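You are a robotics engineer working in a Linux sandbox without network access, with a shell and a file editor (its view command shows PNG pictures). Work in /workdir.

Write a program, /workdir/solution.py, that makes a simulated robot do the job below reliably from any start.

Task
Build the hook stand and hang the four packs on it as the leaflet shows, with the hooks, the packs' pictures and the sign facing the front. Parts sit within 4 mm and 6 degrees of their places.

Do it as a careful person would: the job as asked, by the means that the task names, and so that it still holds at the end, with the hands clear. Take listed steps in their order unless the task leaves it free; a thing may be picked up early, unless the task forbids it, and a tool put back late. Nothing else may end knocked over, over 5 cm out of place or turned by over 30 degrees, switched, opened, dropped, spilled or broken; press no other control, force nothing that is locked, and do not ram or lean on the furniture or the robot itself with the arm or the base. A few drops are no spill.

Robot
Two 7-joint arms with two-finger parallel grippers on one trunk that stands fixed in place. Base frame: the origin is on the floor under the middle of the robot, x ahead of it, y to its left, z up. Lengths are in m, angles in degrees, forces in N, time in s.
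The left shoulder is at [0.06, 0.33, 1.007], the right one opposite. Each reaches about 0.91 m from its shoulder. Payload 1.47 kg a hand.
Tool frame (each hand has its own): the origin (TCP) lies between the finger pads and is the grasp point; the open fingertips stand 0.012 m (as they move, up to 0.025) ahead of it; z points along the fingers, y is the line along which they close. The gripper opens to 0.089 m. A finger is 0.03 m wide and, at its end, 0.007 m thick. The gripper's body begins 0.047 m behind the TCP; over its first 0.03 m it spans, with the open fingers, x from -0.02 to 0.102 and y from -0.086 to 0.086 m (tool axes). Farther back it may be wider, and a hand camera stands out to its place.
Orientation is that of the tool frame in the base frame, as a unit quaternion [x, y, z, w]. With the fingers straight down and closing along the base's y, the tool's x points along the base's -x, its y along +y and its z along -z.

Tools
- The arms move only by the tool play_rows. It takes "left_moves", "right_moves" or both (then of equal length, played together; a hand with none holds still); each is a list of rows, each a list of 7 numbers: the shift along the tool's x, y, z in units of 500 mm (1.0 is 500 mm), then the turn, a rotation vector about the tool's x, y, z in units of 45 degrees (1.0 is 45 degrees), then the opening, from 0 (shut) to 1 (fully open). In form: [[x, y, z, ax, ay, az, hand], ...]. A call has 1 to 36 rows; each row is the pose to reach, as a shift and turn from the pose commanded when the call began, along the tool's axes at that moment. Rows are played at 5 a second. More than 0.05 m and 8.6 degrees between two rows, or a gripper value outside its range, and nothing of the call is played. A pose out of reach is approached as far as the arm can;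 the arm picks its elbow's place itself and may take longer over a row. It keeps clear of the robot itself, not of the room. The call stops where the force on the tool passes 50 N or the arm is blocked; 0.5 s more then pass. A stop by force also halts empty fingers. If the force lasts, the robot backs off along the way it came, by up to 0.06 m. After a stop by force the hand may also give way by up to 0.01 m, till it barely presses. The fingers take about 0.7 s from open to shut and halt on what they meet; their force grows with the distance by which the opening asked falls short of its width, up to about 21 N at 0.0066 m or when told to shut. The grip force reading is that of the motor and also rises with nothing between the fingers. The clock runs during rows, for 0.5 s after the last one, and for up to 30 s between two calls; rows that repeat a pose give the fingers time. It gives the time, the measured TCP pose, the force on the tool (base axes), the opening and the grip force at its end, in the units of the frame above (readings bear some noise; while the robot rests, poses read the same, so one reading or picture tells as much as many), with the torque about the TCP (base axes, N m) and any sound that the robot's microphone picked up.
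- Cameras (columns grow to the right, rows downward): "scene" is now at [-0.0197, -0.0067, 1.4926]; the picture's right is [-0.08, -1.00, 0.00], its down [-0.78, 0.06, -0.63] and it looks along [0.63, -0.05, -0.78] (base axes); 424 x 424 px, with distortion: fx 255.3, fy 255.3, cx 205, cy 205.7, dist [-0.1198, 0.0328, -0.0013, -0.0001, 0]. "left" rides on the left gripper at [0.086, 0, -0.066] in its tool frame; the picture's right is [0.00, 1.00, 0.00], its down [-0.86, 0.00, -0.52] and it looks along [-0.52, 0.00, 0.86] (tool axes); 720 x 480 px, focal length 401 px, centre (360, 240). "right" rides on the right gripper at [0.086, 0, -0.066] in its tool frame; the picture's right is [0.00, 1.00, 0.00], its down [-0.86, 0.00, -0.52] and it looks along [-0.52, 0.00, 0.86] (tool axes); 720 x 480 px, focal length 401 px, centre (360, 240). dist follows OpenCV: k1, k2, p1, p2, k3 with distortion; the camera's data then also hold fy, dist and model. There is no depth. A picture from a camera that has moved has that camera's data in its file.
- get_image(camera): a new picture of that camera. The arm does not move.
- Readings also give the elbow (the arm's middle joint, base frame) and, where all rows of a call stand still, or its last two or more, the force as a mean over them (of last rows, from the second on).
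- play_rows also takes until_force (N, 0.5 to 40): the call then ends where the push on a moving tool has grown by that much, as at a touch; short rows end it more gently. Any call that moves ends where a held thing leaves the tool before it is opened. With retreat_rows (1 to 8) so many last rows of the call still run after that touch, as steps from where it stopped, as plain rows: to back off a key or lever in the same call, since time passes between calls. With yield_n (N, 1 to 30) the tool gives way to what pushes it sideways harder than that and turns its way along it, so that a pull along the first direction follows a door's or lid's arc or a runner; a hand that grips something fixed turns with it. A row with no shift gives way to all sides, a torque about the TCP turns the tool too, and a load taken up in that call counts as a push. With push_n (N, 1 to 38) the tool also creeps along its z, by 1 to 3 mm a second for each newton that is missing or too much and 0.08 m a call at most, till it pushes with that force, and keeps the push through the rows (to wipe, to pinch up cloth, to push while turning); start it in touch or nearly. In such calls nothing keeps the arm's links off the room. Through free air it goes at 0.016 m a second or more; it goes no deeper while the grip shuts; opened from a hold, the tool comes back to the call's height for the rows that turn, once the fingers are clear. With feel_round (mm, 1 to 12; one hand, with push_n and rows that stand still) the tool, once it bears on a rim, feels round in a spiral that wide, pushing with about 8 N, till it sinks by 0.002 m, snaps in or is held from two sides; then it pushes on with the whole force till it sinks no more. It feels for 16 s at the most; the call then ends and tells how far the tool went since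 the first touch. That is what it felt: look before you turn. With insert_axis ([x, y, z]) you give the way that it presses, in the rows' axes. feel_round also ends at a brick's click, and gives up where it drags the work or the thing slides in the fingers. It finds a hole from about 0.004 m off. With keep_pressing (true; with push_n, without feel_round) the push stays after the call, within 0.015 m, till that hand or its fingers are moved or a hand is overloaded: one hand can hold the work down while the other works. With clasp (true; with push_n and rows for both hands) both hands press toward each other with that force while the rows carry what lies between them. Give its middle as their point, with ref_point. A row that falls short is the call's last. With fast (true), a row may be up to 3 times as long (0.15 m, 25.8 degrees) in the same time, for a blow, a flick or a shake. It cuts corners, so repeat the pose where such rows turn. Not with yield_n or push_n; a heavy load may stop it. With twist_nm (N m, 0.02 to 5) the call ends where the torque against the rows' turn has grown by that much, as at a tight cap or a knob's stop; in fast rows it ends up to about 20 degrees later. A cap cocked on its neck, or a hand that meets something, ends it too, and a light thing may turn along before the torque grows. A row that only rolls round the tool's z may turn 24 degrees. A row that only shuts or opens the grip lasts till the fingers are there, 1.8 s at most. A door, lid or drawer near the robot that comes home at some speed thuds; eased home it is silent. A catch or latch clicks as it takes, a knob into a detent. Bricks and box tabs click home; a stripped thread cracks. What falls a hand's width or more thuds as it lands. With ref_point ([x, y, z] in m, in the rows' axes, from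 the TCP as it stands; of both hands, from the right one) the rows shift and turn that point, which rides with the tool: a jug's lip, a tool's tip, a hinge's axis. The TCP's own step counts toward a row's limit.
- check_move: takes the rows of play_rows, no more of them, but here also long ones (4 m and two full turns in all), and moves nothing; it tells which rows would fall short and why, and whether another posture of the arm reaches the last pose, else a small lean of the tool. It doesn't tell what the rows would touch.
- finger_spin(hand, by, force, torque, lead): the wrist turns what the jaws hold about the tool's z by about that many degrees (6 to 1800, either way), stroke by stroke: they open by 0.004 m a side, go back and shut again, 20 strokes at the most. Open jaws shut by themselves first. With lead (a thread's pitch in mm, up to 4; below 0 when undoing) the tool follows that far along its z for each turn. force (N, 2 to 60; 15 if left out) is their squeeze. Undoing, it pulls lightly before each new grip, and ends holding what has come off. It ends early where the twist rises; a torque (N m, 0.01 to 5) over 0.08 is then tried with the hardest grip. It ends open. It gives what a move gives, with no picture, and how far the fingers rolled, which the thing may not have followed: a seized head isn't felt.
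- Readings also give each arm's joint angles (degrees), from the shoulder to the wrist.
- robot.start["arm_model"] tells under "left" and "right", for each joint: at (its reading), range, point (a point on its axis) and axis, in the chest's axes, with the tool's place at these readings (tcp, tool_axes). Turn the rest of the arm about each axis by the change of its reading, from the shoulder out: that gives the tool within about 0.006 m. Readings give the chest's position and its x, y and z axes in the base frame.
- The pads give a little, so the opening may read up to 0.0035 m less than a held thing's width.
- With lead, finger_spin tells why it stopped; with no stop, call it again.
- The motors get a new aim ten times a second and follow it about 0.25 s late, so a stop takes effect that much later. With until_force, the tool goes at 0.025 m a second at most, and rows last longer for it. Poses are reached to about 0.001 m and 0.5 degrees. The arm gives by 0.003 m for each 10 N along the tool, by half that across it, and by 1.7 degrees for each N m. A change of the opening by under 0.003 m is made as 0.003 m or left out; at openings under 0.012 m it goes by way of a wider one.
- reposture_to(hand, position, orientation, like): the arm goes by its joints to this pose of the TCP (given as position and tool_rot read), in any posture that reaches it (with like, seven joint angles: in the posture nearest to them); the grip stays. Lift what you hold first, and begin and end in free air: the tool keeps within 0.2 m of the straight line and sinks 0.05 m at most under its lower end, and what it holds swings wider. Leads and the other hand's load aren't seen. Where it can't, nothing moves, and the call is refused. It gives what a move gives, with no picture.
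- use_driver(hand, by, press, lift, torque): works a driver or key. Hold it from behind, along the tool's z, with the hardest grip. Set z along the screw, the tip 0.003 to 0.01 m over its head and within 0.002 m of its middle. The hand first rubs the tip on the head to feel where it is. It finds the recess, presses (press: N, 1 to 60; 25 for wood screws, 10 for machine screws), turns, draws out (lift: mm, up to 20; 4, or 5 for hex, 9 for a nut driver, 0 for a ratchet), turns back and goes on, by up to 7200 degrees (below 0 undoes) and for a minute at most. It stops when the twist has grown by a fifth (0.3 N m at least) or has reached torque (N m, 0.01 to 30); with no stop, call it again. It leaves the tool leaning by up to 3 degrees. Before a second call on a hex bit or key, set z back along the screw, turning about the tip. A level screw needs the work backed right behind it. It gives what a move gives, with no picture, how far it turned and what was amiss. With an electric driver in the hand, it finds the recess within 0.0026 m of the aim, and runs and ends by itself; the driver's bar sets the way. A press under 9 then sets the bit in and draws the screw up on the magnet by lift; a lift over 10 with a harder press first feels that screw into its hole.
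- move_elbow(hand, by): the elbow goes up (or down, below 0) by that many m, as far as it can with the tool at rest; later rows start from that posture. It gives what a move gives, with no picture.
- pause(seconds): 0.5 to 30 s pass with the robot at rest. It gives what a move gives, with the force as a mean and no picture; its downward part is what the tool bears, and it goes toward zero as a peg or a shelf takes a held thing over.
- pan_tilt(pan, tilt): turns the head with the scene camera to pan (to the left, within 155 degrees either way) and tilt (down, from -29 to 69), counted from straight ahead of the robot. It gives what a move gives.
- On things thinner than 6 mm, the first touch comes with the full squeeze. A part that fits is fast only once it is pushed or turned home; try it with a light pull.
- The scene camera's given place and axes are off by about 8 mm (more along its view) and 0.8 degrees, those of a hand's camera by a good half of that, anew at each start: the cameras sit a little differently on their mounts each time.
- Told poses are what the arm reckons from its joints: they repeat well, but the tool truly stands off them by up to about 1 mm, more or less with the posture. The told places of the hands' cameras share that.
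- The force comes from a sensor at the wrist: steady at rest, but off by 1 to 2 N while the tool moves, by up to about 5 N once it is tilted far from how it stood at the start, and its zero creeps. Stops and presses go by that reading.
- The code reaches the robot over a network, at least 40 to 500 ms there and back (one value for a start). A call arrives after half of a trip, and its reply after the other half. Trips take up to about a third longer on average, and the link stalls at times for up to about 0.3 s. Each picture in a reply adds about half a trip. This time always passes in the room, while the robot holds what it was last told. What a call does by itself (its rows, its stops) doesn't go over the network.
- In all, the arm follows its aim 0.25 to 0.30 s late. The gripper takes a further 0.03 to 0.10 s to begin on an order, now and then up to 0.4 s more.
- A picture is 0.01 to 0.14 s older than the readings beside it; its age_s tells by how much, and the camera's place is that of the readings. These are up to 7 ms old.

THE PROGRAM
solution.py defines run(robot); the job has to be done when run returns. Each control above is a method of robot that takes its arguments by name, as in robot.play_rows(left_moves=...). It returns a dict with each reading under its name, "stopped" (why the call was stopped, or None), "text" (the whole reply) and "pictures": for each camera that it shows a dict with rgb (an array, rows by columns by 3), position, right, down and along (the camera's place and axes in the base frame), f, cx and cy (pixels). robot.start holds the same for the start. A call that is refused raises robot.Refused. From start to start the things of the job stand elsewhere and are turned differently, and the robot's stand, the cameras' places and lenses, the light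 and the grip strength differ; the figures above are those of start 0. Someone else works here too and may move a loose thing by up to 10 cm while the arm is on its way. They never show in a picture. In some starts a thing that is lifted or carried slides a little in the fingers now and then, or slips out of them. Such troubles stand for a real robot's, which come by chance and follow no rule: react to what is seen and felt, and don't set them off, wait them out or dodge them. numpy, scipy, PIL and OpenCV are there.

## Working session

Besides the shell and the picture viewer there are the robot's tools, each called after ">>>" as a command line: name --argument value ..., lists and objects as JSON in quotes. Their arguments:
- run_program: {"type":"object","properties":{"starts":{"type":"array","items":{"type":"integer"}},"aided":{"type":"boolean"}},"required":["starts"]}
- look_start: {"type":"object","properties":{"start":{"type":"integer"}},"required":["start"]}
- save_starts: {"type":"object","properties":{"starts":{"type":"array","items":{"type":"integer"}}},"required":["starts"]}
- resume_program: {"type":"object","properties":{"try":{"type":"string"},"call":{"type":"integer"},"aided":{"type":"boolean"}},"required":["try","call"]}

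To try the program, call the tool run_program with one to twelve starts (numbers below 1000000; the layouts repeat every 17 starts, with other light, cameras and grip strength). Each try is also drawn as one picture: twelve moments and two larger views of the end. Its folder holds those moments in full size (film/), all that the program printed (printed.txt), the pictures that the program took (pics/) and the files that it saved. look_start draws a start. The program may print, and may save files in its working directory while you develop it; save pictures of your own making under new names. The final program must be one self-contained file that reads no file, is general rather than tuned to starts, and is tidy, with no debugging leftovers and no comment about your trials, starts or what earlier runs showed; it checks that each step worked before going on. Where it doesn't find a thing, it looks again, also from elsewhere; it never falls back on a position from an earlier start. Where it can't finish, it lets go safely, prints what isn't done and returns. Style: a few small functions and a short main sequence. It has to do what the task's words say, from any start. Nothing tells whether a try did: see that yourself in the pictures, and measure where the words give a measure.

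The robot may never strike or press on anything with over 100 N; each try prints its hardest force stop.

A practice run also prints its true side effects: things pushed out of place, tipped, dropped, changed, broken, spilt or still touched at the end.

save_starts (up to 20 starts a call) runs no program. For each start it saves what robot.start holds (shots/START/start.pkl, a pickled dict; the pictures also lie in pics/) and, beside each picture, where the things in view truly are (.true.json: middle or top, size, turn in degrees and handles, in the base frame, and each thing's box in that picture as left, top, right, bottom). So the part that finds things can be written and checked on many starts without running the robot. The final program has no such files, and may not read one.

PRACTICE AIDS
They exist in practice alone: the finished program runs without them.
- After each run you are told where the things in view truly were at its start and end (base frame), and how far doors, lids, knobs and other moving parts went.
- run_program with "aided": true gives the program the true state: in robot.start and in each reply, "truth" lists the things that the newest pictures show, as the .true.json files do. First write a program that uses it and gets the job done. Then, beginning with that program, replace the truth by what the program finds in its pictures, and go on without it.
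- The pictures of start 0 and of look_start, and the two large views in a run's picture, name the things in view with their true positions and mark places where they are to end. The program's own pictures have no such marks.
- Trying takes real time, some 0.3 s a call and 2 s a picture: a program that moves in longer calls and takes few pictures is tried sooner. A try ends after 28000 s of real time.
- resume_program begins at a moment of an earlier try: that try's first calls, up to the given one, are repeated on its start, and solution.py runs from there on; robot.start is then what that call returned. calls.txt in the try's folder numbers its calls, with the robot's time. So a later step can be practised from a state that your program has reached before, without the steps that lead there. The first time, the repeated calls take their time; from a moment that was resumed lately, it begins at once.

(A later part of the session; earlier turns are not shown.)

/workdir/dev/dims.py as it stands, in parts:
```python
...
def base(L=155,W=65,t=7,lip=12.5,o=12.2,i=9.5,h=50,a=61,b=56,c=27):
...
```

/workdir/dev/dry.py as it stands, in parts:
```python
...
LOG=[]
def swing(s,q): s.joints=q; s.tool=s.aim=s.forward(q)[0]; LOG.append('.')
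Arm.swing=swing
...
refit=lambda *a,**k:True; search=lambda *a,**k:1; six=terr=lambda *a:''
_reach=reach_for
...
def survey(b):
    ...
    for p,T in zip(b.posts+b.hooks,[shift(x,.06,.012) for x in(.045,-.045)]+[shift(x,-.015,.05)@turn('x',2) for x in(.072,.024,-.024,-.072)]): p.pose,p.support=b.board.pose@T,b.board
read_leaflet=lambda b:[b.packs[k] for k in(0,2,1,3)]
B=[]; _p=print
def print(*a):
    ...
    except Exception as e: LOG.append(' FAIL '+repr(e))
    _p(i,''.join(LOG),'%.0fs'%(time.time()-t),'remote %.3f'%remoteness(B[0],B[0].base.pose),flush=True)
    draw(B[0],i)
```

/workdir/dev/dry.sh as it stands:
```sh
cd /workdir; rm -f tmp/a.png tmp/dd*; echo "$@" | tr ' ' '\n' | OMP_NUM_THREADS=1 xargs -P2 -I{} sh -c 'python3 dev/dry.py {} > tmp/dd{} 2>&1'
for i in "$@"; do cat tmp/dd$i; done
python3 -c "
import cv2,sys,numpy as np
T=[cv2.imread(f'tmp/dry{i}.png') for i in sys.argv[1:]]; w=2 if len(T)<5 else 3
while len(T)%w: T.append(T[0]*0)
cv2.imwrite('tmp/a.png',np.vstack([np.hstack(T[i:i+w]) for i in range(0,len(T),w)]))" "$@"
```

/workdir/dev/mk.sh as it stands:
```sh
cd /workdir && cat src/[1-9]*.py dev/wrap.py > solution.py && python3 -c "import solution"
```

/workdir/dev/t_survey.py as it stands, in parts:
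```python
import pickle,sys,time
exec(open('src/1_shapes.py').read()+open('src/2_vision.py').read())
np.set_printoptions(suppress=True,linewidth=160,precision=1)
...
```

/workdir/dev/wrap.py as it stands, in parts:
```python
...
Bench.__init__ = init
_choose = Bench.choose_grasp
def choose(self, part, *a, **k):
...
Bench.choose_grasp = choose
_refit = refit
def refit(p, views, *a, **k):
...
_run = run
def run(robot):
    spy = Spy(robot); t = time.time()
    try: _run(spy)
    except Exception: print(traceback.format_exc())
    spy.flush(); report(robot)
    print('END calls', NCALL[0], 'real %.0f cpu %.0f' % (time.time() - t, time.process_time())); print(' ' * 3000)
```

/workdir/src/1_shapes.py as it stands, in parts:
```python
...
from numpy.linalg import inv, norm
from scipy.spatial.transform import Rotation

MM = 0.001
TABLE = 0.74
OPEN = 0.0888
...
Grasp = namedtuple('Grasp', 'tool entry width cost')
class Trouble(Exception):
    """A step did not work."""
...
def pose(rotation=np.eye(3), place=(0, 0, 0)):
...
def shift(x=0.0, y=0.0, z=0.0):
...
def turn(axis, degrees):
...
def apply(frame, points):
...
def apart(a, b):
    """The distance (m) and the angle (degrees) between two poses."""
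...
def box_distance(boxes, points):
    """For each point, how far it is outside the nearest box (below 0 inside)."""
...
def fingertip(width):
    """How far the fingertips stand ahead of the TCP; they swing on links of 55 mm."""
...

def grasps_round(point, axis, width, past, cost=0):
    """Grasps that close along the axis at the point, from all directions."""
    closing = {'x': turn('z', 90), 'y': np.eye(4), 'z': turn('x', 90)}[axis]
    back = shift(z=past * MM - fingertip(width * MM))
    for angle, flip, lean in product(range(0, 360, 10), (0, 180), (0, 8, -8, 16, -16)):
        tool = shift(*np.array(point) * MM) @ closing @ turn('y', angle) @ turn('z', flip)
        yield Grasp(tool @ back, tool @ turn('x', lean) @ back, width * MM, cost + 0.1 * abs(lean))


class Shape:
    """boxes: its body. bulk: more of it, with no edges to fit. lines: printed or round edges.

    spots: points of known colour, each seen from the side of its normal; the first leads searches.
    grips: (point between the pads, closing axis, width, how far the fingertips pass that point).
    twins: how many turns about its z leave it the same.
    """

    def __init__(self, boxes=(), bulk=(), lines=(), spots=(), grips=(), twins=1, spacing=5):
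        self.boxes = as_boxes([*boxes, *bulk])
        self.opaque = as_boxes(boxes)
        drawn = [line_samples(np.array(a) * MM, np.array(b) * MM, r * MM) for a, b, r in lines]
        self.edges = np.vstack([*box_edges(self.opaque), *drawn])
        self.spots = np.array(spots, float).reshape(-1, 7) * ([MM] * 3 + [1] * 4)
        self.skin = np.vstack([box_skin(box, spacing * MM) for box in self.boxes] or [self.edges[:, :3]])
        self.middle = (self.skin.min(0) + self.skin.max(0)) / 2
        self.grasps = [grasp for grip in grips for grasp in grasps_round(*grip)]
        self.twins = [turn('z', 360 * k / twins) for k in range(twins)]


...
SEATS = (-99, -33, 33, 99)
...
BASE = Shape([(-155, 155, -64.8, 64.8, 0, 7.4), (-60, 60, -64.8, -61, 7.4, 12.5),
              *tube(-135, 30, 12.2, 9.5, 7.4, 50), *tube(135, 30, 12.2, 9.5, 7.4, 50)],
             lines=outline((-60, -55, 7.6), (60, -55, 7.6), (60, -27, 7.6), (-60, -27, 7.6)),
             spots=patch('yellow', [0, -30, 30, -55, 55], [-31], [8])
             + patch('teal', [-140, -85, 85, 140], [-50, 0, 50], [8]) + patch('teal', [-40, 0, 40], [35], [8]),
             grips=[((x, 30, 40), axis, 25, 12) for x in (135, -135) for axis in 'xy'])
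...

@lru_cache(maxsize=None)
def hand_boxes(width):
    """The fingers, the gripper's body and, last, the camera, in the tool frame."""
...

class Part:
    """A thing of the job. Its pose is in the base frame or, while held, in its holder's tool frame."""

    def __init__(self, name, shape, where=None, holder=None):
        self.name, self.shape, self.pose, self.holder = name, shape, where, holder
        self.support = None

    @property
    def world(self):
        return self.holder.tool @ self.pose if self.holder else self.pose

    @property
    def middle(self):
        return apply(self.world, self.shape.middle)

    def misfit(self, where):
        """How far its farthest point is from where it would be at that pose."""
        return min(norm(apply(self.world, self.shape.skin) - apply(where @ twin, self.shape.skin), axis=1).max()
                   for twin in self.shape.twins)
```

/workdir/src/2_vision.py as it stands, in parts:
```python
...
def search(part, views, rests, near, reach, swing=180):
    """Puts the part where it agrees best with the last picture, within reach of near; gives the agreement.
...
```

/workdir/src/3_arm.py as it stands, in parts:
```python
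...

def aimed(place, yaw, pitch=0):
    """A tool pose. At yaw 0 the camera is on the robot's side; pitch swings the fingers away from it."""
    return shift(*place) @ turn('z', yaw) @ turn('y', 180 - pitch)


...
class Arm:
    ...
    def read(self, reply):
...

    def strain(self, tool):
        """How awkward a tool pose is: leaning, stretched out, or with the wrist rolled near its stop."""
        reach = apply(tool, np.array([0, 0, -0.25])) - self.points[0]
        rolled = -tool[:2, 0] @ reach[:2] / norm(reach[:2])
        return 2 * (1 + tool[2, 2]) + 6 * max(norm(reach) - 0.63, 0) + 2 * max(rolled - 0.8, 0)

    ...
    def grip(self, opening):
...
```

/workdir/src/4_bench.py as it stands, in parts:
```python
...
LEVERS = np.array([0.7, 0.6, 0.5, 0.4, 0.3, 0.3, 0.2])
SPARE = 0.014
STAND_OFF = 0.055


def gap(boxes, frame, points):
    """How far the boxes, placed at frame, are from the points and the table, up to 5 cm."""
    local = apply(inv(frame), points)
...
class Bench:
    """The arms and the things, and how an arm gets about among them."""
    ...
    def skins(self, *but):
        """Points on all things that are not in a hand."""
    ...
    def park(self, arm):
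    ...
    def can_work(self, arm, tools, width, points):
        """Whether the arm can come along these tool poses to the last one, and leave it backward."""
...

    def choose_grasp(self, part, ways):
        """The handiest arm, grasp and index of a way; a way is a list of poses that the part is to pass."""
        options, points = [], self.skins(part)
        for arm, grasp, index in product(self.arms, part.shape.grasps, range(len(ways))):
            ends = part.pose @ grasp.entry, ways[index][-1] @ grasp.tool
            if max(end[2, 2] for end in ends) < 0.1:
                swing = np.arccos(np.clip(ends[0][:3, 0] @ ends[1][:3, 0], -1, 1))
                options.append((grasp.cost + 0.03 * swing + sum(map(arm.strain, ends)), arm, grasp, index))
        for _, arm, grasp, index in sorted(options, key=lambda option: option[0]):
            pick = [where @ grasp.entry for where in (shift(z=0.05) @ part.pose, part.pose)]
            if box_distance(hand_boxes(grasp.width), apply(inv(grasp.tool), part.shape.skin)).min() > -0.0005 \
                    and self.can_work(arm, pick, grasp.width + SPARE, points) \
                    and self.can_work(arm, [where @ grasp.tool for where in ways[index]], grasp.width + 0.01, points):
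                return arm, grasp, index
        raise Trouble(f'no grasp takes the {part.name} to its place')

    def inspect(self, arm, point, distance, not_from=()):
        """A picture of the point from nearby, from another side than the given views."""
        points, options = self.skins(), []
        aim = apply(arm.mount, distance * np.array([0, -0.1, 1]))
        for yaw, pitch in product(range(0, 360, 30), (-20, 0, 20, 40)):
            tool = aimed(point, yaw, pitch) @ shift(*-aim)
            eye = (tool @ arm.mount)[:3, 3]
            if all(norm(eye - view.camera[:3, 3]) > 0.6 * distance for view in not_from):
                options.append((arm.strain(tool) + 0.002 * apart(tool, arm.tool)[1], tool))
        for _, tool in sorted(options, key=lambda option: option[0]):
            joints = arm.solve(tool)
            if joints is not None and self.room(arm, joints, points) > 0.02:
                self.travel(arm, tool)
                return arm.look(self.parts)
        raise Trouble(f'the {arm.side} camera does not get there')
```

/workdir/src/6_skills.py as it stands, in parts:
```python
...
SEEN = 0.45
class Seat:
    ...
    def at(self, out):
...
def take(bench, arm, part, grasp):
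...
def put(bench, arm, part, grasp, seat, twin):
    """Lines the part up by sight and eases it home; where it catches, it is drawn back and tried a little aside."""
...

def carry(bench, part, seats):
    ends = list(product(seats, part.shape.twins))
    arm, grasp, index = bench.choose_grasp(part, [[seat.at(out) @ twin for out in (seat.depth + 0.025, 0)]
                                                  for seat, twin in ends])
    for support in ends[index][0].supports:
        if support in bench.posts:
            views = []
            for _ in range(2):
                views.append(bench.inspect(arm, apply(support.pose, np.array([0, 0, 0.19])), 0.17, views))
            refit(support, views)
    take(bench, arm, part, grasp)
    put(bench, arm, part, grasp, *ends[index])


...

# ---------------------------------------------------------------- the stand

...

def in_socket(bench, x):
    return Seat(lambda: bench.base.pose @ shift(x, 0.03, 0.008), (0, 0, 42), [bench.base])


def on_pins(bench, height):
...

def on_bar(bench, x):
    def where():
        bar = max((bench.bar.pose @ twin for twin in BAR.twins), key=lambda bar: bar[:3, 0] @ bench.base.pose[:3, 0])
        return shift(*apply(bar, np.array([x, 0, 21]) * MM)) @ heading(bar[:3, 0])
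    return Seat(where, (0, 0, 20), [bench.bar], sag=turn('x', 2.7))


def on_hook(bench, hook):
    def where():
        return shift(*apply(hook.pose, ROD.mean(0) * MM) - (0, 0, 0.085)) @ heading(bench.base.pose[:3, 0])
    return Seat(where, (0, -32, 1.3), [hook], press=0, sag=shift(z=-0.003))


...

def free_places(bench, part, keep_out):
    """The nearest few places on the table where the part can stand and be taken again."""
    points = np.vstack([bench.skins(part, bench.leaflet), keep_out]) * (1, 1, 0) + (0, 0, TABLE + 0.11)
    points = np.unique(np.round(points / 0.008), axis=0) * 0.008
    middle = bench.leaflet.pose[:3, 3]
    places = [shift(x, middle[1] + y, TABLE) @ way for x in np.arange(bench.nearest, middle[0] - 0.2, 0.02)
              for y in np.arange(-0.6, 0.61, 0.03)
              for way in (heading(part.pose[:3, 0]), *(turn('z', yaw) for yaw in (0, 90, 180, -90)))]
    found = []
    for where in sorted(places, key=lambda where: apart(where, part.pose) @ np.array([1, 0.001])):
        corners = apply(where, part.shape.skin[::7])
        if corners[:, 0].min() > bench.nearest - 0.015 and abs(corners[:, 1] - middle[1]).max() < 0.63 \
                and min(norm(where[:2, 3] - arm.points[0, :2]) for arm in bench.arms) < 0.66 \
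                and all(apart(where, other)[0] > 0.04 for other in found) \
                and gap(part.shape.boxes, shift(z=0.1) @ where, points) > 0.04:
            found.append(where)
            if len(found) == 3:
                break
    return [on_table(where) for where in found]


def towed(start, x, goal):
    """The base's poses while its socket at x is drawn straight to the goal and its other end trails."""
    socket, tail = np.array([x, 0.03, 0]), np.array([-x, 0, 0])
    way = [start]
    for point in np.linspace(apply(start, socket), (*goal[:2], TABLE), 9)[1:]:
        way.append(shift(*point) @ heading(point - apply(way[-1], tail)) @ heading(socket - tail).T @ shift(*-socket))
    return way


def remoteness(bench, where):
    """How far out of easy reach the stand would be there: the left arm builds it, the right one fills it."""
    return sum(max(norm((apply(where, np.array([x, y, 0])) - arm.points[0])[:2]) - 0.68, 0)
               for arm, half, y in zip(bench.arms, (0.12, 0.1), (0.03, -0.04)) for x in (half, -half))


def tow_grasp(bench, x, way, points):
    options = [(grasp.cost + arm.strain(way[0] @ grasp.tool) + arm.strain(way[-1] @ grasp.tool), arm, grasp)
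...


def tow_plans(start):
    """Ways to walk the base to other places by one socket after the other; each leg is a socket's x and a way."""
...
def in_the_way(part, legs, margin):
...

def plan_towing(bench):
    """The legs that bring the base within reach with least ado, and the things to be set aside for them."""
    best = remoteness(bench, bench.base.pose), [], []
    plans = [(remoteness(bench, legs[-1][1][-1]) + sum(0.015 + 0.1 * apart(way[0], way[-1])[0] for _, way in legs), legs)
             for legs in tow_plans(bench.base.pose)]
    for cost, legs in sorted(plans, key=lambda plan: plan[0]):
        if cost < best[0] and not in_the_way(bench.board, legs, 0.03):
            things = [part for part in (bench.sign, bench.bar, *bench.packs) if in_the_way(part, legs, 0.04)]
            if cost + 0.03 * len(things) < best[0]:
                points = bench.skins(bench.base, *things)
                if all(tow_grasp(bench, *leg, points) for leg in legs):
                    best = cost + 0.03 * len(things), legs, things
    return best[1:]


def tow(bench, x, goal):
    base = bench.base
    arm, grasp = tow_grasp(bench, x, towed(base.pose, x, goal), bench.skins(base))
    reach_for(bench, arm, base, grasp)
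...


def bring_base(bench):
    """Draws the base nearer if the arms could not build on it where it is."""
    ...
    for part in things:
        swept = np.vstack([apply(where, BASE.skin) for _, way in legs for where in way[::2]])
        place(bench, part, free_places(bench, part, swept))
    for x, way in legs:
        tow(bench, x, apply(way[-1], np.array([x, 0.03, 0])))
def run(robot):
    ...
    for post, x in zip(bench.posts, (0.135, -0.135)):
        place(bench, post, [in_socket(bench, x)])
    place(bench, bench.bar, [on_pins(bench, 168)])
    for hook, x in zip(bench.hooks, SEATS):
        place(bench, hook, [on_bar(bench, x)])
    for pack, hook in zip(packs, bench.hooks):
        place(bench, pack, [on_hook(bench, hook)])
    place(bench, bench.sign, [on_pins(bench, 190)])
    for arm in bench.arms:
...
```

View /workdir/tmp/a.png

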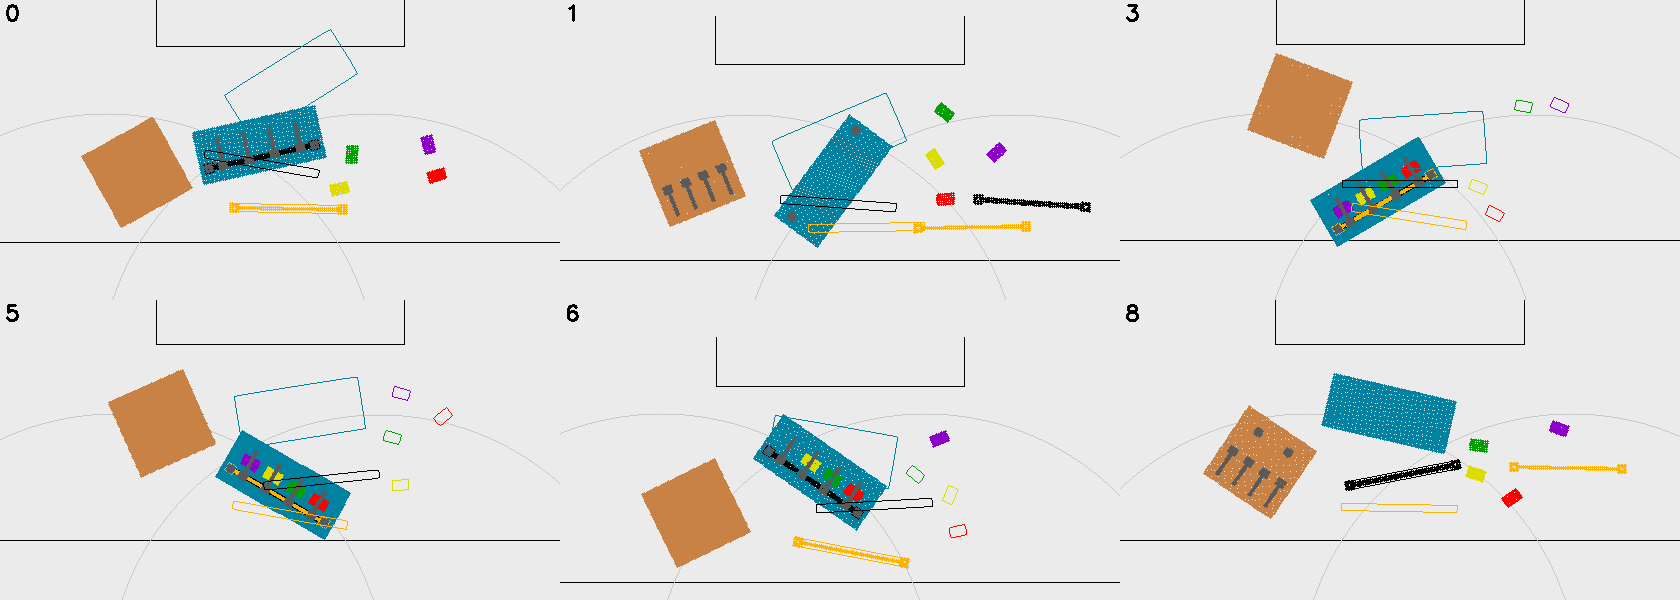

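```bash
cd /workdir && python3 - <<'E'
s=open('src/1_shapes.py').read()
a=s.index('@lru_cache'); b=s.index('class Part')
hb=s[a:b]; s=s[:a]+s[b:]
a=s.index('def grasps_round'); b=s.index('class Shape')
s=s[:a]+hb+'''def grasps_round(skin, point, axis, width, past, cost=0):
    """Grasps that close along the axis at the point, from all directions in which the hand clears the skin."""
    closing = {'x': turn('z', 90), 'y': np.eye(4), 'z': turn('x', 90)}[axis]
    back = shift(z=past * MM - fingertip(width * MM))
    for angle, flip in product(range(0, 360, 10), (0, 180)):
        tool = shift(*np.array(point) * MM) @ closing @ turn('y', angle) @ turn('z', flip)
        if box_distance(hand_boxes(width * MM), apply(inv(tool @ back), skin)).min() > -0.5 * MM:
            for lean in (0, 8, -8, 16, -16):
                yield Grasp(tool @ back, tool @ turn('x', lean) @ back, width * MM, cost + 0.1 * abs(lean))


'''+s[b:]
s=s.replace("grasps_round(*grip)]","grasps_round(self.skin, *grip)]")
open('src/1_shapes.py','w').write(s)

s=open('src/3_arm.py').read()
a=s.index('    def strain'); b=s.index('    def swing')
s=s[:a]+'''    def strain(self, tools):
        """How awkward tool poses are: leaning, stretched out, or with the wrist rolled near its stop."""
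        reach = tools[..., :3, 3] - 0.25 * tools[..., :3, 2] - self.points[0]
        rolled = -(tools[..., :2, 0] * reach[..., :2]).sum(-1) / norm(reach[..., :2], axis=-1)
        stretch = np.interp(norm(reach, axis=-1), (0.15, 0.3, 0.62, 0.68, 0.7, 0.72), (1, 0, 0, 0.3, 0.8, HOPELESS))
        return 2 * (1 + tools[..., 2, 2]) + stretch + 2 * np.maximum(rolled - 0.8, 0)

'''+s[b:]
s=s.replace("def aimed(","STAND_OFF = 0.055\nHOPELESS = 7\n\n\ndef aimed(")
open('src/3_arm.py','w').write(s)

s=open('src/4_bench.py').read()
s=s.replace("STAND_OFF = 0.055\n","")
a=s.index('    def choose_grasp'); b=s.index('    def inspect')
s=s[:a]+'''    def nearer(self, point):
        return min(self.arms, key=lambda arm: norm(arm.points[0] - point))

    def on_table(self, points):
        """Whether all the points are well within the table, which stands in front of the leaflet."""
        local = apply(inv(self.leaflet.pose), points)
        return abs(local[:, 0]).max() < 0.66 and local[:, 1].min() > -0.58

    def plan(self, part, start, seats):
        """The handiest way to carry the part from start to one of the seats; None if there is none."""
        grasps, points, plans = part.shape.grasps, self.skins(part), []
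        tools, entries, _, costs = map(np.array, zip(*grasps))
        for arm, seat, twin in product(self.arms, seats, part.shape.twins):
            picks, puts = start @ entries, seat.at(0) @ twin @ tools
            totals = costs + arm.strain(picks) + arm.strain(puts) - 0.04 * (picks[:, :3, 0] * puts[:, :3, 0]).sum(1)
            plans += [Plan(totals[k], arm, grasps[k], seat, twin) for k in np.flatnonzero(totals < HOPELESS)
                      if max(picks[k, 2, 2], puts[k, 2, 2]) < 0.1]
        can_pick = {}
        for plan in sorted(plans, key=lambda plan: plan.cost):
            _, arm, grasp, seat, twin = plan
            if (arm, id(grasp)) not in can_pick:
                picks = [where @ grasp.entry for where in (shift(z=0.05) @ start, start)]
                can_pick[arm, id(grasp)] = self.can_work(arm, picks, grasp.width + SPARE, points)
            puts = (seat.at(out) @ twin @ grasp.tool for out in (seat.depth + 0.025, 0))
            if can_pick[arm, id(grasp)] and self.can_work(arm, list(puts), grasp.width + 0.01, points):
                return plan
        return None

'''+s[b:]
s=s.replace("SPARE = 0.014\n","SPARE = 0.014\n\nPlan = namedtuple('Plan', 'cost arm grasp seat twin')\n")
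open('src/4_bench.py','w').write(s)

s=open('src/6_skills.py').read()
a=s.index('def carry'); b=s.index('# ---------------------------------------------------------------- the stand')
s=s[:a]+'''def carry(bench, part, plan):
    for support in plan.seat.supports:
        if support in bench.posts:
            views = []
            for _ in range(2):
                views.append(bench.inspect(plan.arm, apply(support.pose, np.array([0, 0, 0.19])), 0.17, views))
            refit(support, views)
    take(bench, plan.arm, part, plan.grasp)
    put(bench, plan.arm, part, plan.grasp, plan.seat, plan.twin)


def free_places(bench, part, near, keep_out):
    """Poses in which the part can stand clear of all else on the table, the nearest first."""
    points = np.vstack([bench.skins(part, bench.leaflet), *keep_out]) * (1, 1, 0)
    taken = cKDTree(np.unique(np.round(points / 0.008), axis=0) * 0.008)
    middle, found = bench.leaflet.pose[:3, 3], []
    spots = product(middle[0] - np.arange(0.56, 0.19, -0.02), middle[1] + np.arange(-0.63, 0.64, 0.03))
    for spot, yaw in product(sorted(spots, key=lambda spot: norm(spot - near[:2])), range(0, 360, 30)):
        where = shift(*spot, TABLE) @ turn('z', yaw)
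        skin = apply(where, part.shape.skin[::7])
        if bench.on_table(skin) and taken.query(skin * (1, 1, 0))[0].min() > 0.04 \\
                and all(yaw != other or norm(np.subtract(spot, before)) > 0.07 for before, other in found):
            found.append((spot, yaw))
            yield where


def set_down(bench, part, seat, keep_out=()):
    """Stands the part on a free spot of the table from which one grasp takes it to its seat."""
    best = np.inf, None
    for count, where in enumerate(free_places(bench, part, part.middle, keep_out)):
        first = bench.plan(part, part.pose, [on_table(where)])
        second = first and bench.plan(part, where, [seat])
        if second and first.cost + second.cost < best[0]:
            best = first.cost + second.cost, first
        if best[0] < 1 + 0.1 * count:
            break
    if best[1] is None:
        raise Trouble(f'no grasp takes the {part.name} toward its place')
    carry(bench, part, best[1])


def place(bench, part, seat):
    for _ in range(4):
        try:
            plan = bench.plan(part, part.pose, [seat])
            if plan:
                return carry(bench, part, plan)
            set_down(bench, part, seat)
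        except Trouble as trouble:
            print('trying again:', trouble)
            if part.holder or part.support:
                raise
            arm = bench.nearer(part.middle)
            arm.grip(OPEN)
            view = bench.inspect(arm, part.middle, 0.35)
            if search(part, [view], [shift(z=TABLE)], part.middle, 0.3) < SEEN:
                raise
    raise Trouble(f'the {part.name} is not in its place')


'''+s[b:]
a=s.index('def free_places(bench, part, keep_out)'); b=s.index('def towed')
s=s[:a]+s[b:]
a=s.index('def remoteness'); b=s.index('def tow_grasp')
s=s[:a]+'''def outer_reaches(bench):
    """For the stand's outer posts, hooks and packs: the arm that brings each, and its choice of tool poses."""
    return [(bench.nearer(part.middle), shift(side * x, y, z) @ [grasp.tool for grasp in part.shape.grasps if not grasp.cost])
            for part, (x, y, z) in ((bench.posts[0], (0.135, 0.03, 0.06)), (bench.hooks[0], (0.099, 0.03, 0.22)),
                                    (bench.packs[0], (0.099, -0.04, 0.09))) for side in (1, -1)]


def remoteness(reaches, where):
    return sum(arm.strain(where @ tools).min() ** 2 for arm, tools in reaches)


'''+s[b:]
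a=s.index('def plan_towing'); b=s.index('def tow(')
s=s[:a]+'''def plan_towing(bench):
    """The legs that bring the base within reach with least ado, and the things to be set aside for them."""
    reaches = outer_reaches(bench)
    best = remoteness(reaches, bench.base.pose), [], []
    plans = [(remoteness(reaches, legs[-1][1][-1]) + sum(0.15 + apart(way[0], way[-1])[0] for _, way in legs), legs)
             for legs in tow_plans(bench.base.pose)]
    for cost, legs in sorted(plans, key=lambda plan: plan[0]):
        if cost < best[0] and bench.on_table(apply(legs[-1][1][-1], BASE.skin)) and not in_the_way(bench.board, legs, 0.03):
            things = [part for part in (bench.sign, bench.bar, *bench.packs) if in_the_way(part, legs, 0.04)]
            if cost + 0.4 * len(things) < best[0]:
                points = bench.skins(bench.base, *things)
                if all(tow_grasp(bench, *leg, points) for leg in legs):
                    best = cost + 0.4 * len(things), legs, things
    print('TOWCOST %.2f %.2f' % (remoteness(reaches, bench.base.pose), best[0]))
    return best[1:]


'''+s[b:]
s=s.replace("""        swept = np.vstack([apply(where, BASE.skin) for _, way in legs for where in way[::2]])
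        place(bench, part, free_places(bench, part, swept))
""","""        swept = [apply(where, BASE.skin) for _, way in legs for where in way[::2]]
        set_down(bench, part, on_table(legs[-1][1][-1] @ shift(0, 0.03, 0.2)), swept)
""")
s=s.replace("[in_socket(bench, x)]","in_socket(bench, x)").replace("[on_pins(bench, 168)]","on_pins(bench, 168)").replace("[on_pins(bench, 190)]","on_pins(bench, 190)").replace("[on_bar(bench, x)]","on_bar(bench, x)").replace("[on_hook(bench, hook)]","on_hook(bench, hook)")
a=s.index('def run(')
s=s[:a]+'''def build(bench, parts, seats):
    """One step of the leaflet: each part to its seat, the handiest first."""
    todo = dict(zip(parts, seats))
    while todo:
        plans = {part: bench.plan(part, part.pose, [seat]) for part, seat in todo.items()}
        part = min(plans, key=lambda part: plans[part].cost if plans[part] else np.inf)
        place(bench, part, todo.pop(part))


def run(robot):
    bench = Bench(robot)
    survey(bench)
    packs = read_leaflet(bench)
    bring_base(bench)
    build(bench, bench.posts, [in_socket(bench, x) for x in (0.135, -0.135)])
    build(bench, [bench.bar], [on_pins(bench, 168)])
    build(bench, bench.hooks, [on_bar(bench, x) for x in SEATS])
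    build(bench, packs, [on_hook(bench, hook) for hook in bench.hooks])
    build(bench, [bench.sign], [on_pins(bench, 190)])
    for arm in bench.arms:
        bench.park(arm)
'''
open('src/6_skills.py','w').write(s)
s=open('src/1_shapes.py').read()
s=s.replace("from scipy.spatial.transform","from scipy.spatial import cKDTree\nfrom scipy.spatial.transform")
open('src/1_shapes.py','w').write(s)
s=open('dev/wrap.py').read()
a=s.index("_choose = "); b=s.index("_refit = ")
s=s[:a]+'''_reach = reach_for
def reach_for(bench, arm, part, g):
    T = part.pose @ g.entry
    print(f'#{NCALL[0]} PLAN', part.name, arm.side, 'w %.0f' % (g.width * 1000), 'at', g.tool[:3, 3] * 1000, 'tilt %.0f' % np.degrees(np.arcsin(T[2, 0])), 'cam', g.tool[:3, 0], 'cost %.1f' % g.cost, 'cpu %.0f' % time.process_time())
    return _reach(bench, arm, part, g)
'''+s[b:]
open('dev/wrap.py','w').write(s)
s=open('dev/dry.py').read()
s=s.replace("remoteness(B[0],B[0].base.pose)","remoteness(B[1],B[0].base.pose)").replace("read_leaflet=","    B.append(outer_reaches(b))\nread_leaflet=")
open('dev/dry.py','w').write(s)
E
sh dev/mk.sh; sh dev/dry.sh 0 1 2 3 4 5 6 7 8
```

```text
TOWCOST 148.57 2.72
TOW [(0.135, array([747., -82.]), 128), (-0.135, array([ 597., -104.]), 71), (0.135, array([574., -93.]), 82)] ['sign', 'cross bar', 'yellow pack', 'green pack']
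0  sign:r0@-0..... cros:l10@108....... yell:r0..... gree:r0..... base:r20... base:r50.. base:l0..... post:l10... post:l20....... cros:l0@105... hook:l2..... hook:l10...... hook:l10...... hook:l20...... gree:r0..... yell:r0..... red:r0.... purp:r0......... sign:r0@-0....... 21s remote 0.403
TOWCOST 14.97 0.90
TOW [(-0.135, array([620., 143.]), -54)] ['cross bar']
1  cros:l10@-69..... base:l0... post:l10.... post:l20....... cros:l0@-66..... hook:l2...... hook:l2...... hook:l10..... hook:l20..... red:l10.... purp:r20..... yell:r20.... gree:r20............ sign:l10@-1...... 17s remote 0.280
TOWCOST 98.79 1.05
TOW [(0.135, array([617.,   8.]), -124), (-0.135, array([574.,  17.]), -106)] ['cross bar']
2  cros:r0@66..... base:r10.... base:l10... post:l20... post:l20......... cros:r0@-66..... hook:l10..... hook:l10...... hook:l10...... hook:l10..... yell:r0...... purp:r0...... gree:r20..... red:r20........... sign:r10@1...... 21s remote 0.254
TOWCOST 50.22 1.54
TOW [(-0.135, array([627., -33.]), 74)] ['cross bar', 'yellow pack']
3  cros:l0@-0..... yell:r0..... base:r0... post:l30... post:l30........ cros:l0@-0..... hook:l10..... hook:l10..... hook:l20..... hook:l10.... red:r0...... yell:r10...... gree:r10.... FAIL ValueError(Trouble('no grasp takes the purple pack toward its place')) 354s remote 0.542
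TOWCOST 84.54 1.27
TOW [(0.135, array([682., -56.]), 122), (-0.135, array([592., -66.]), 85), (0.135, array([543., -61.]), 105)] ['cross bar']
4  cros:r0@-0..... base:l10... base:r10.... base:l0.... post:l0.. post:l20........ cros:r0@-0...... hook:l2.... hook:l2..... hook:l10..... hook:r10....... red:r0..... yell:r0...... gree:r0...... purp:r10.......... sign:r0@-0....... 29s remote 0.194
TOWCOST 121.55 1.71
TOW [(-0.135, array([ 647., -126.]), 61), (0.135, array([560., -94.]), 97)] ['sign', 'cross bar']
5  sign:r0@-0.... cros:r0@-0...... base:r20.... base:r20.. post:l30.... post:l30........ cros:r0@-0..... hook:l2.... hook:l2..... hook:l2.... hook:l14.... yell:r0..... red:r10.... gree:r0.... purp:r10........ sign:r0@-0..... 16s remote 0.418
TOWCOST 49.71 0.92
TOW [(0.135, array([570., -49.]), 107)] ['cross bar']
6  cros:r0@-0..... base:l10... post:l0... post:l20........ cros:r0@-0..... hook:l2..... hook:l2...... hook:l10...... hook:r10....... yell:r0...... gree:r0...... red:r0..... purp:r0........... sign:r0@-0..... 20s remote 0.286
TOWCOST 118.28 1.24
TOW [(0.135, array([514.,  -1.]), -178)] ['sign', 'cross bar']
7  sign:r0@-0.... cros:r0@-0.. base:r10.... post:l0... post:l20........ cros:r0@-0..... hook:l2.... hook:l2.... hook:l10.... hook:l10.... yell:r0..... gree:r0...... purp:r10..... red:r0.......... sign:r0@-0..... 19s remote 0.131
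TOWCOST 79.97 1.88
TOW [(0.135, array([683., 134.]), 101), (-0.135, array([614., 111.]), 74), (0.135, array([560., 127.]), 96)] ['sign', 'cross bar']
8  sign:r0@-0..... cros:l10@108...... base:l10... base:l10.. base:l0.. post:l0.. post:l10...... cros:l0@105... hook:l2..... hook:l2.... hook:l2.... hook:l2.... red:r0.... yell:l0...... gree:l20..... purp:r10... purp:l34............ sign:r10@-1...... 112s remote 0.445
```

```bash
cd /workdir && ls && ls src dev runs && wc -l src/*.py && cat src/1_shapes.py
```

```text
dev
pics
runs
shots
solution.py
src
start0
tmp
dev:
crop.py
dims.py
dry.py
dry.sh
exp1.py
exp1b.py
exp2.py
layouts.py
lib0.py
lib1.py
measure.py
mk.sh
mont.py
off.py
ortho.py
ov.py
t_col.py
t_feas.py
t_survey.py
wrap.py

runs:
002_start1
003_start0
004_start0
005_start0
006_start11
007_start0
007_start1
007_start2
007_start3
007_start4
007_start5
007_start6
007_start7
007_start8
008_start9
009_start9
010_start9
011_start9
012_start9
013_start9

src:
1_shapes.py
2_vision.py
3_arm.py
4_bench.py
5_survey.py
6_skills.py
  251 src/1_shapes.py
  217 src/2_vision.py
  131 src/3_arm.py
  149 src/4_bench.py
   81 src/5_survey.py
  309 src/6_skills.py
 1138 total
"""Builds the hook stand and hangs the four packs in the leaflet's order.

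Every thing has a box model. Its pose is found by fitting the model's edges to the hand cameras'
pictures, and the same models keep the arms clear of the table, the shelf and the other things.
Poses are 4x4 matrices in metres; models are written in millimetres, with their front toward -y.
"""
from collections import namedtuple
from functools import cached_property, lru_cache
from itertools import permutations, product

import cv2
import numpy as np
from numpy.linalg import inv, norm
from scipy.spatial import cKDTree
from scipy.spatial.transform import Rotation

MM = 0.001
TABLE = 0.74
OPEN = 0.0888
# Ranges of hue, saturation and value, with the table taken as a grey of value 1.
COLOURS = dict(pale=(-35, 325, 0, 0.25, 0.3, 9), dark=(-35, 325, 0, 0.6, 0, 0.75), red=(-35, 14, 0.3, 1, 0.2, 9),
               wood=(16, 42, 0.28, 1, 0.2, 9), yellow=(35, 85, 0.3, 1, 0.3, 9), green=(100, 170, 0.28, 1, 0.2, 9),
               teal=(175, 225, 0.3, 1, 0.2, 9), purple=(235, 310, 0.28, 1, 0.2, 9))
PACKS = ('red', 'yellow', 'green', 'purple')

# tool: the tool's pose in the part's frame. entry: the same before the jaws shut and set the part square.
Grasp = namedtuple('Grasp', 'tool entry width cost')


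class Trouble(Exception):
    """A step did not work."""


# ---------------------------------------------------------------- geometry

def pose(rotation=np.eye(3), place=(0, 0, 0)):
    result = np.eye(4)
    result[:3, :3], result[:3, 3] = rotation, place
    return result


def shift(x=0.0, y=0.0, z=0.0):
    return pose(place=(x, y, z))


def turn(axis, degrees):
    return pose(cv2.Rodrigues(np.radians(degrees) * np.eye(3)['xyz'.index(axis)])[0])


def apply(frame, points):
    return points @ frame[:3, :3].T + frame[:3, 3]


def rotvec(rotation):
    return Rotation.from_matrix(rotation[:3, :3]).as_rotvec()


def apart(a, b):
    """The distance (m) and the angle (degrees) between two poses."""
    return norm(a[:3, 3] - b[:3, 3]), np.degrees(norm(rotvec(a[:3, :3].T @ b[:3, :3])))


def box_distance(boxes, points):
    """For each point, how far it is outside the nearest box (below 0 inside)."""
    low, high = boxes.T[..., None]
    along = np.ascontiguousarray(points.T)[:, None]
    return np.maximum(low - along, along - high).max(0).min(0)


def hidden(boxes, points, eye):
    """Which points the boxes hide from the eye."""
    length = norm(points - eye, axis=1)
    rays = np.ascontiguousarray((points - eye).T) / length + 1e-12
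    a, b = (boxes.T - eye[:, None])[..., None] / rays[:, None]
    enter, leave = np.minimum(a, b).max(0), np.maximum(a, b).min(0)
    return (np.minimum(leave, length) - np.maximum(enter, 0) > 0.2 * MM).any(0)


# ---------------------------------------------------------------- models

def as_boxes(rows):
    return np.array(rows, float).reshape(-1, 3, 2) * MM


def tube(x, y, outer, inner, low, high):
    return [(x - outer, x - inner, y - outer, y + outer, low, high),
            (x + inner, x + outer, y - outer, y + outer, low, high),
            (x - inner, x + inner, y - outer, y - inner, low, high),
            (x - inner, x + inner, y + inner, y + outer, low, high)]


def outline(*corners):
    return [(a, b, 0) for a, b in zip(corners, corners[1:] + corners[:1])]


def patch(colour, xs, ys, zs, normal=(0, 0, 0)):
    return [(*point, *normal, list(COLOURS).index(colour)) for point in product(xs, ys, zs)]


def line_samples(a, b, radius=0.0):
    """Rows of point, direction and (for the side of a round rod) signed radius."""
    count = int(np.clip(norm(b - a) / (2 * MM), 1, 30))
    points = np.linspace(a, b, count + 2)[1:-1]
    return np.c_[points, np.tile([*(b - a) / norm(b - a), radius], (count, 1))]


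def box_edges(boxes):
    """Samples of the edges of a union of boxes, without its flat seams."""
    for box, axis, ends in product(boxes, range(3), product((0, 1), repeat=2)):
        across = [(axis + 1) % 3, (axis + 2) % 3]
        a, b = box[:, 0].copy(), box[:, 1].copy()
        a[across] = b[across] = box[across, ends]
        rows = line_samples(a, b)
        filled = sum(box_distance(boxes, rows[:, :3] + np.array(side) @ np.eye(3)[across]) < 0
                     for side in product((-0.3 * MM, 0.3 * MM), repeat=2))
        yield rows[filled % 2 == 1]


def box_skin(box, spacing):
    axes = [np.linspace(low, high, int((high - low) / spacing) + 2) for low, high in box]
    points = np.stack(np.meshgrid(*axes), -1).reshape(-1, 3)
    return points[box_distance(box[None], points) > -1e-6]


def fingertip(width):
    """How far the fingertips stand ahead of the TCP; they swing on links of 55 mm."""
    return np.sqrt(0.055 ** 2 - (width / 2 - 0.009) ** 2) - 0.030


@lru_cache(maxsize=None)
def hand_boxes(width):
    """The fingers, the gripper's body and, last, the camera, in the tool frame."""
    inner, tip = width / 2 / MM, fingertip(width) / MM
    finger = [(-15, 15, inner, inner + 7, tip - 10, tip),
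              (-15, 15, inner, inner + 12.5, tip - 40, tip - 10),
              (-15, 15, inner, inner + 25, tip - 52, tip - 40),
              (-15, 15, min(inner, 38), min(inner + 50, 87), -90, tip - 52)]
    mirrored = [(x0, x1, -y1, -y0, z0, z1) for x0, x1, y0, y1, z0, z1 in finger]
    return as_boxes([*finger, *mirrored, (-29, 29, -54, 54, -90, -47), (-38, 38, -54, 54, -190, -90),
                     (-60, -33, -20, 20, -123, -80), (35, 85, -8, 8, -128, -85), (72, 112, -17, 17, -100, -61)])


def grasps_round(skin, point, axis, width, past, cost=0):
    """Grasps that close along the axis at the point, from all directions in which the hand clears the skin."""
    closing = {'x': turn('z', 90), 'y': np.eye(4), 'z': turn('x', 90)}[axis]
    back = shift(z=past * MM - fingertip(width * MM))
    for angle, flip in product(range(0, 360, 10), (0, 180)):
        tool = shift(*np.array(point) * MM) @ closing @ turn('y', angle) @ turn('z', flip)
        if box_distance(hand_boxes(width * MM), apply(inv(tool @ back), skin)).min() > -0.5 * MM:
            for lean in (0, 8, -8, 16, -16):
                yield Grasp(tool @ back, tool @ turn('x', lean) @ back, width * MM, cost + 0.1 * abs(lean))


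class Shape:
    """boxes: its body. bulk: more of it, with no edges to fit. lines: printed or round edges.

    spots: points of known colour, each seen from the side of its normal; the first leads searches.
    grips: (point between the pads, closing axis, width, how far the fingertips pass that point).
    twins: how many turns about its z leave it the same.
    """

    def __init__(self, boxes=(), bulk=(), lines=(), spots=(), grips=(), twins=1, spacing=5):
        self.boxes = as_boxes([*boxes, *bulk])
        self.opaque = as_boxes(boxes)
        drawn = [line_samples(np.array(a) * MM, np.array(b) * MM, r * MM) for a, b, r in lines]
        self.edges = np.vstack([*box_edges(self.opaque), *drawn])
        self.spots = np.array(spots, float).reshape(-1, 7) * ([MM] * 3 + [1] * 4)
        self.skin = np.vstack([box_skin(box, spacing * MM) for box in self.boxes] or [self.edges[:, :3]])
        self.middle = (self.skin.min(0) + self.skin.max(0)) / 2
        self.grasps = [grasp for grip in grips for grasp in grasps_round(self.skin, *grip)]
        self.twins = [turn('z', 360 * k / twins) for k in range(twins)]


def pack_shape(colour):
    hole = [(5 * np.cos(a), 0, 85 + 5 * np.sin(a)) for a in np.radians(range(0, 360, 20))]
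    return Shape([(-20, 20, -12, 12, 0, 70), (-20, 20, -1, 1, 70, 97)], lines=outline(*hole),
                 spots=patch(colour, [0, -13, 13], [0], [73]) + patch(colour, [-13, 13], [0], [88])
                 + patch(colour, [-20], [0], [15, 45], (-1, 0, 0))
                 + patch(colour, [20], [0], [15, 45], (1, 0, 0))
                 + patch(colour, [-15, 15], [-12], [5, 21, 50], (0, -1, 0))
                 + patch('pale', [-13, 13], [12], [28, 45, 62], (0, 1, 0)),
                 grips=[((0, 0, 72), 'x', 40, 14)])


def on_leaflet(right, up):
    """A point of the leaning sheet, from its middle."""
    return right, 0.47 * up - 20, 274 + 0.883 * up


def leaflet_frame(left, right, low, high):
    return outline(*(on_leaflet(*at) for at in ((left, low), (right, low), (right, high), (left, high))))


SEATS = (-99, -33, 33, 99)
RIBS = (21, -21, 45, -45, 87, -87, 111, -111)
ROD = np.array([(0, -7.5, -16), (0, -68, -10.7)])
BASE = Shape([(-155, 155, -64.8, 64.8, 0, 7.4), (-60, 60, -64.8, -61, 7.4, 12.5),
              *tube(-135, 30, 12.2, 9.5, 7.4, 50), *tube(135, 30, 12.2, 9.5, 7.4, 50)],
             lines=outline((-60, -55, 7.6), (60, -55, 7.6), (60, -27, 7.6), (-60, -27, 7.6)),
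             spots=patch('yellow', [0, -30, 30, -55, 55], [-31], [8])
             + patch('teal', [-140, -85, 85, 140], [-50, 0, 50], [8]) + patch('teal', [-40, 0, 40], [35], [8]),
             grips=[((x, 30, 40), axis, 25, 12) for x in (135, -135) for axis in 'xy'])
BOARD = Shape([(-100, 100, -100, 100, 0, 11.7), (-95, 95, -19, -11, 11.7, 50),
               *tube(-45, 60, 17, 9.8, 11.7, 37), *tube(45, 60, 17, 9.8, 11.7, 37)],
              spots=patch('wood', [0, -48, 48, -92, 92], [-88, -50, 20], [12]) + patch('wood', [-85, 0, 85], [88], [12]))
POST = Shape([(-7.8, 7.8, -7.8, 7.8, 0, 159.5), (-4.8, 4.8, -4.8, 4.8, 159.5, 202)],
             spots=patch('pale', [0], [0], [196, 170, 140]), twins=4,
             grips=[((0, 0, 186), axis, 10, 18) for axis in 'xy'])
BAR = Shape([(-125.5, 125.5, -4, 4, 1, 21), *tube(-135, 0, 9.5, 5.4, 0, 22), *tube(135, 0, 9.5, 5.4, 0, 22),
             *((x - 1.5, x + 1.5, -4, 4, 21, 25.4) for x in RIBS)],
            spots=patch('yellow', RIBS, [0], [23.5]) + patch('dark', [-135, -99, -66, 0, 66, 99, 135], [0], [16]),
            grips=[((x, 0, 13), 'y', 8, 8, abs(x) / 300) for x in (0, 66, -66, 105, -105)], twins=2)
SIGN = Shape([(-125.4, 125.4, -1.7, 1.7, 8.3, 58), *tube(-135, 0, 9.6, 5.4, 0, 28), *tube(135, 0, 9.6, 5.4, 0, 28)],
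             spots=patch('yellow', [135, -135], [7.5, -7.5], [26])
             + patch('yellow', [-118, -50, 0, 50, 118], [-1.7], [52], (0, -1, 0))
             + patch('pale', [-100, -50, 0, 50, 100], [1.7], [30], (0, 1, 0)),
             grips=[((x, 0, 42), 'y', 3.4, 18, abs(x) / 300) for x in (0, 55, -55, 100, -100)])
HOOK = Shape([(-9, 9, -7.4, 7.4, 0, 2.8), (-9, 9, -7.4, -4.5, -20, 0), (-9, 9, 4.5, 7.4, -20, 0)],
             bulk=[(-2, 2, -28, -7.4, -18, -12), (-2, 2, -48, -28, -16, -10), (-2, 2, -68, -48, -14.5, -8.5)],
             lines=[(*ROD, 1.7), (*ROD, -1.7)], spots=patch('pale', [0], [0], [2.8]),
             grips=[((0, 0, -4), 'y', 15, 7)])
LEAFLET = Shape(bulk=[(-320, 320, -130, 110, 115, 145), (-900, 900, 95, 110, 0, 700),
                      *((-215, 215, -105 + 18 * k, -65 + 18 * k, 140 + 33 * k, 175 + 33 * k) for k in range(8))],
                lines=leaflet_frame(-210, 210, -148.5, 148.5) + leaflet_frame(106, 199, -104, -65)
                + leaflet_frame(0, 102, -141, 119),
                spots=[row for at in product((152, 115, 190), (-98, -69)) for row in patch('dark', *zip(on_leaflet(*at)))]
                + [row for at in product((115, 190), (-122, -47)) for row in patch('pale', *zip(on_leaflet(*at)))],
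                spacing=18)
PADS = Shape(lines=[line for y in (-44.4, 44.4)
                    for line in (((-11, y, 10), (11, y, 10), 0), ((-14, y, 7), (-14, y, -14), 0))])


class Part:
    """A thing of the job. Its pose is in the base frame or, while held, in its holder's tool frame."""

    def __init__(self, name, shape, where=None, holder=None):
        self.name, self.shape, self.pose, self.holder = name, shape, where, holder
        self.support = None

    @property
    def world(self):
        return self.holder.tool @ self.pose if self.holder else self.pose

    @property
    def middle(self):
        return apply(self.world, self.shape.middle)

    def misfit(self, where):
        """How far its farthest point is from where it would be at that pose."""
        return min(norm(apply(self.world, self.shape.skin) - apply(where @ twin, self.shape.skin), axis=1).max()
                   for twin in self.shape.twins)
```

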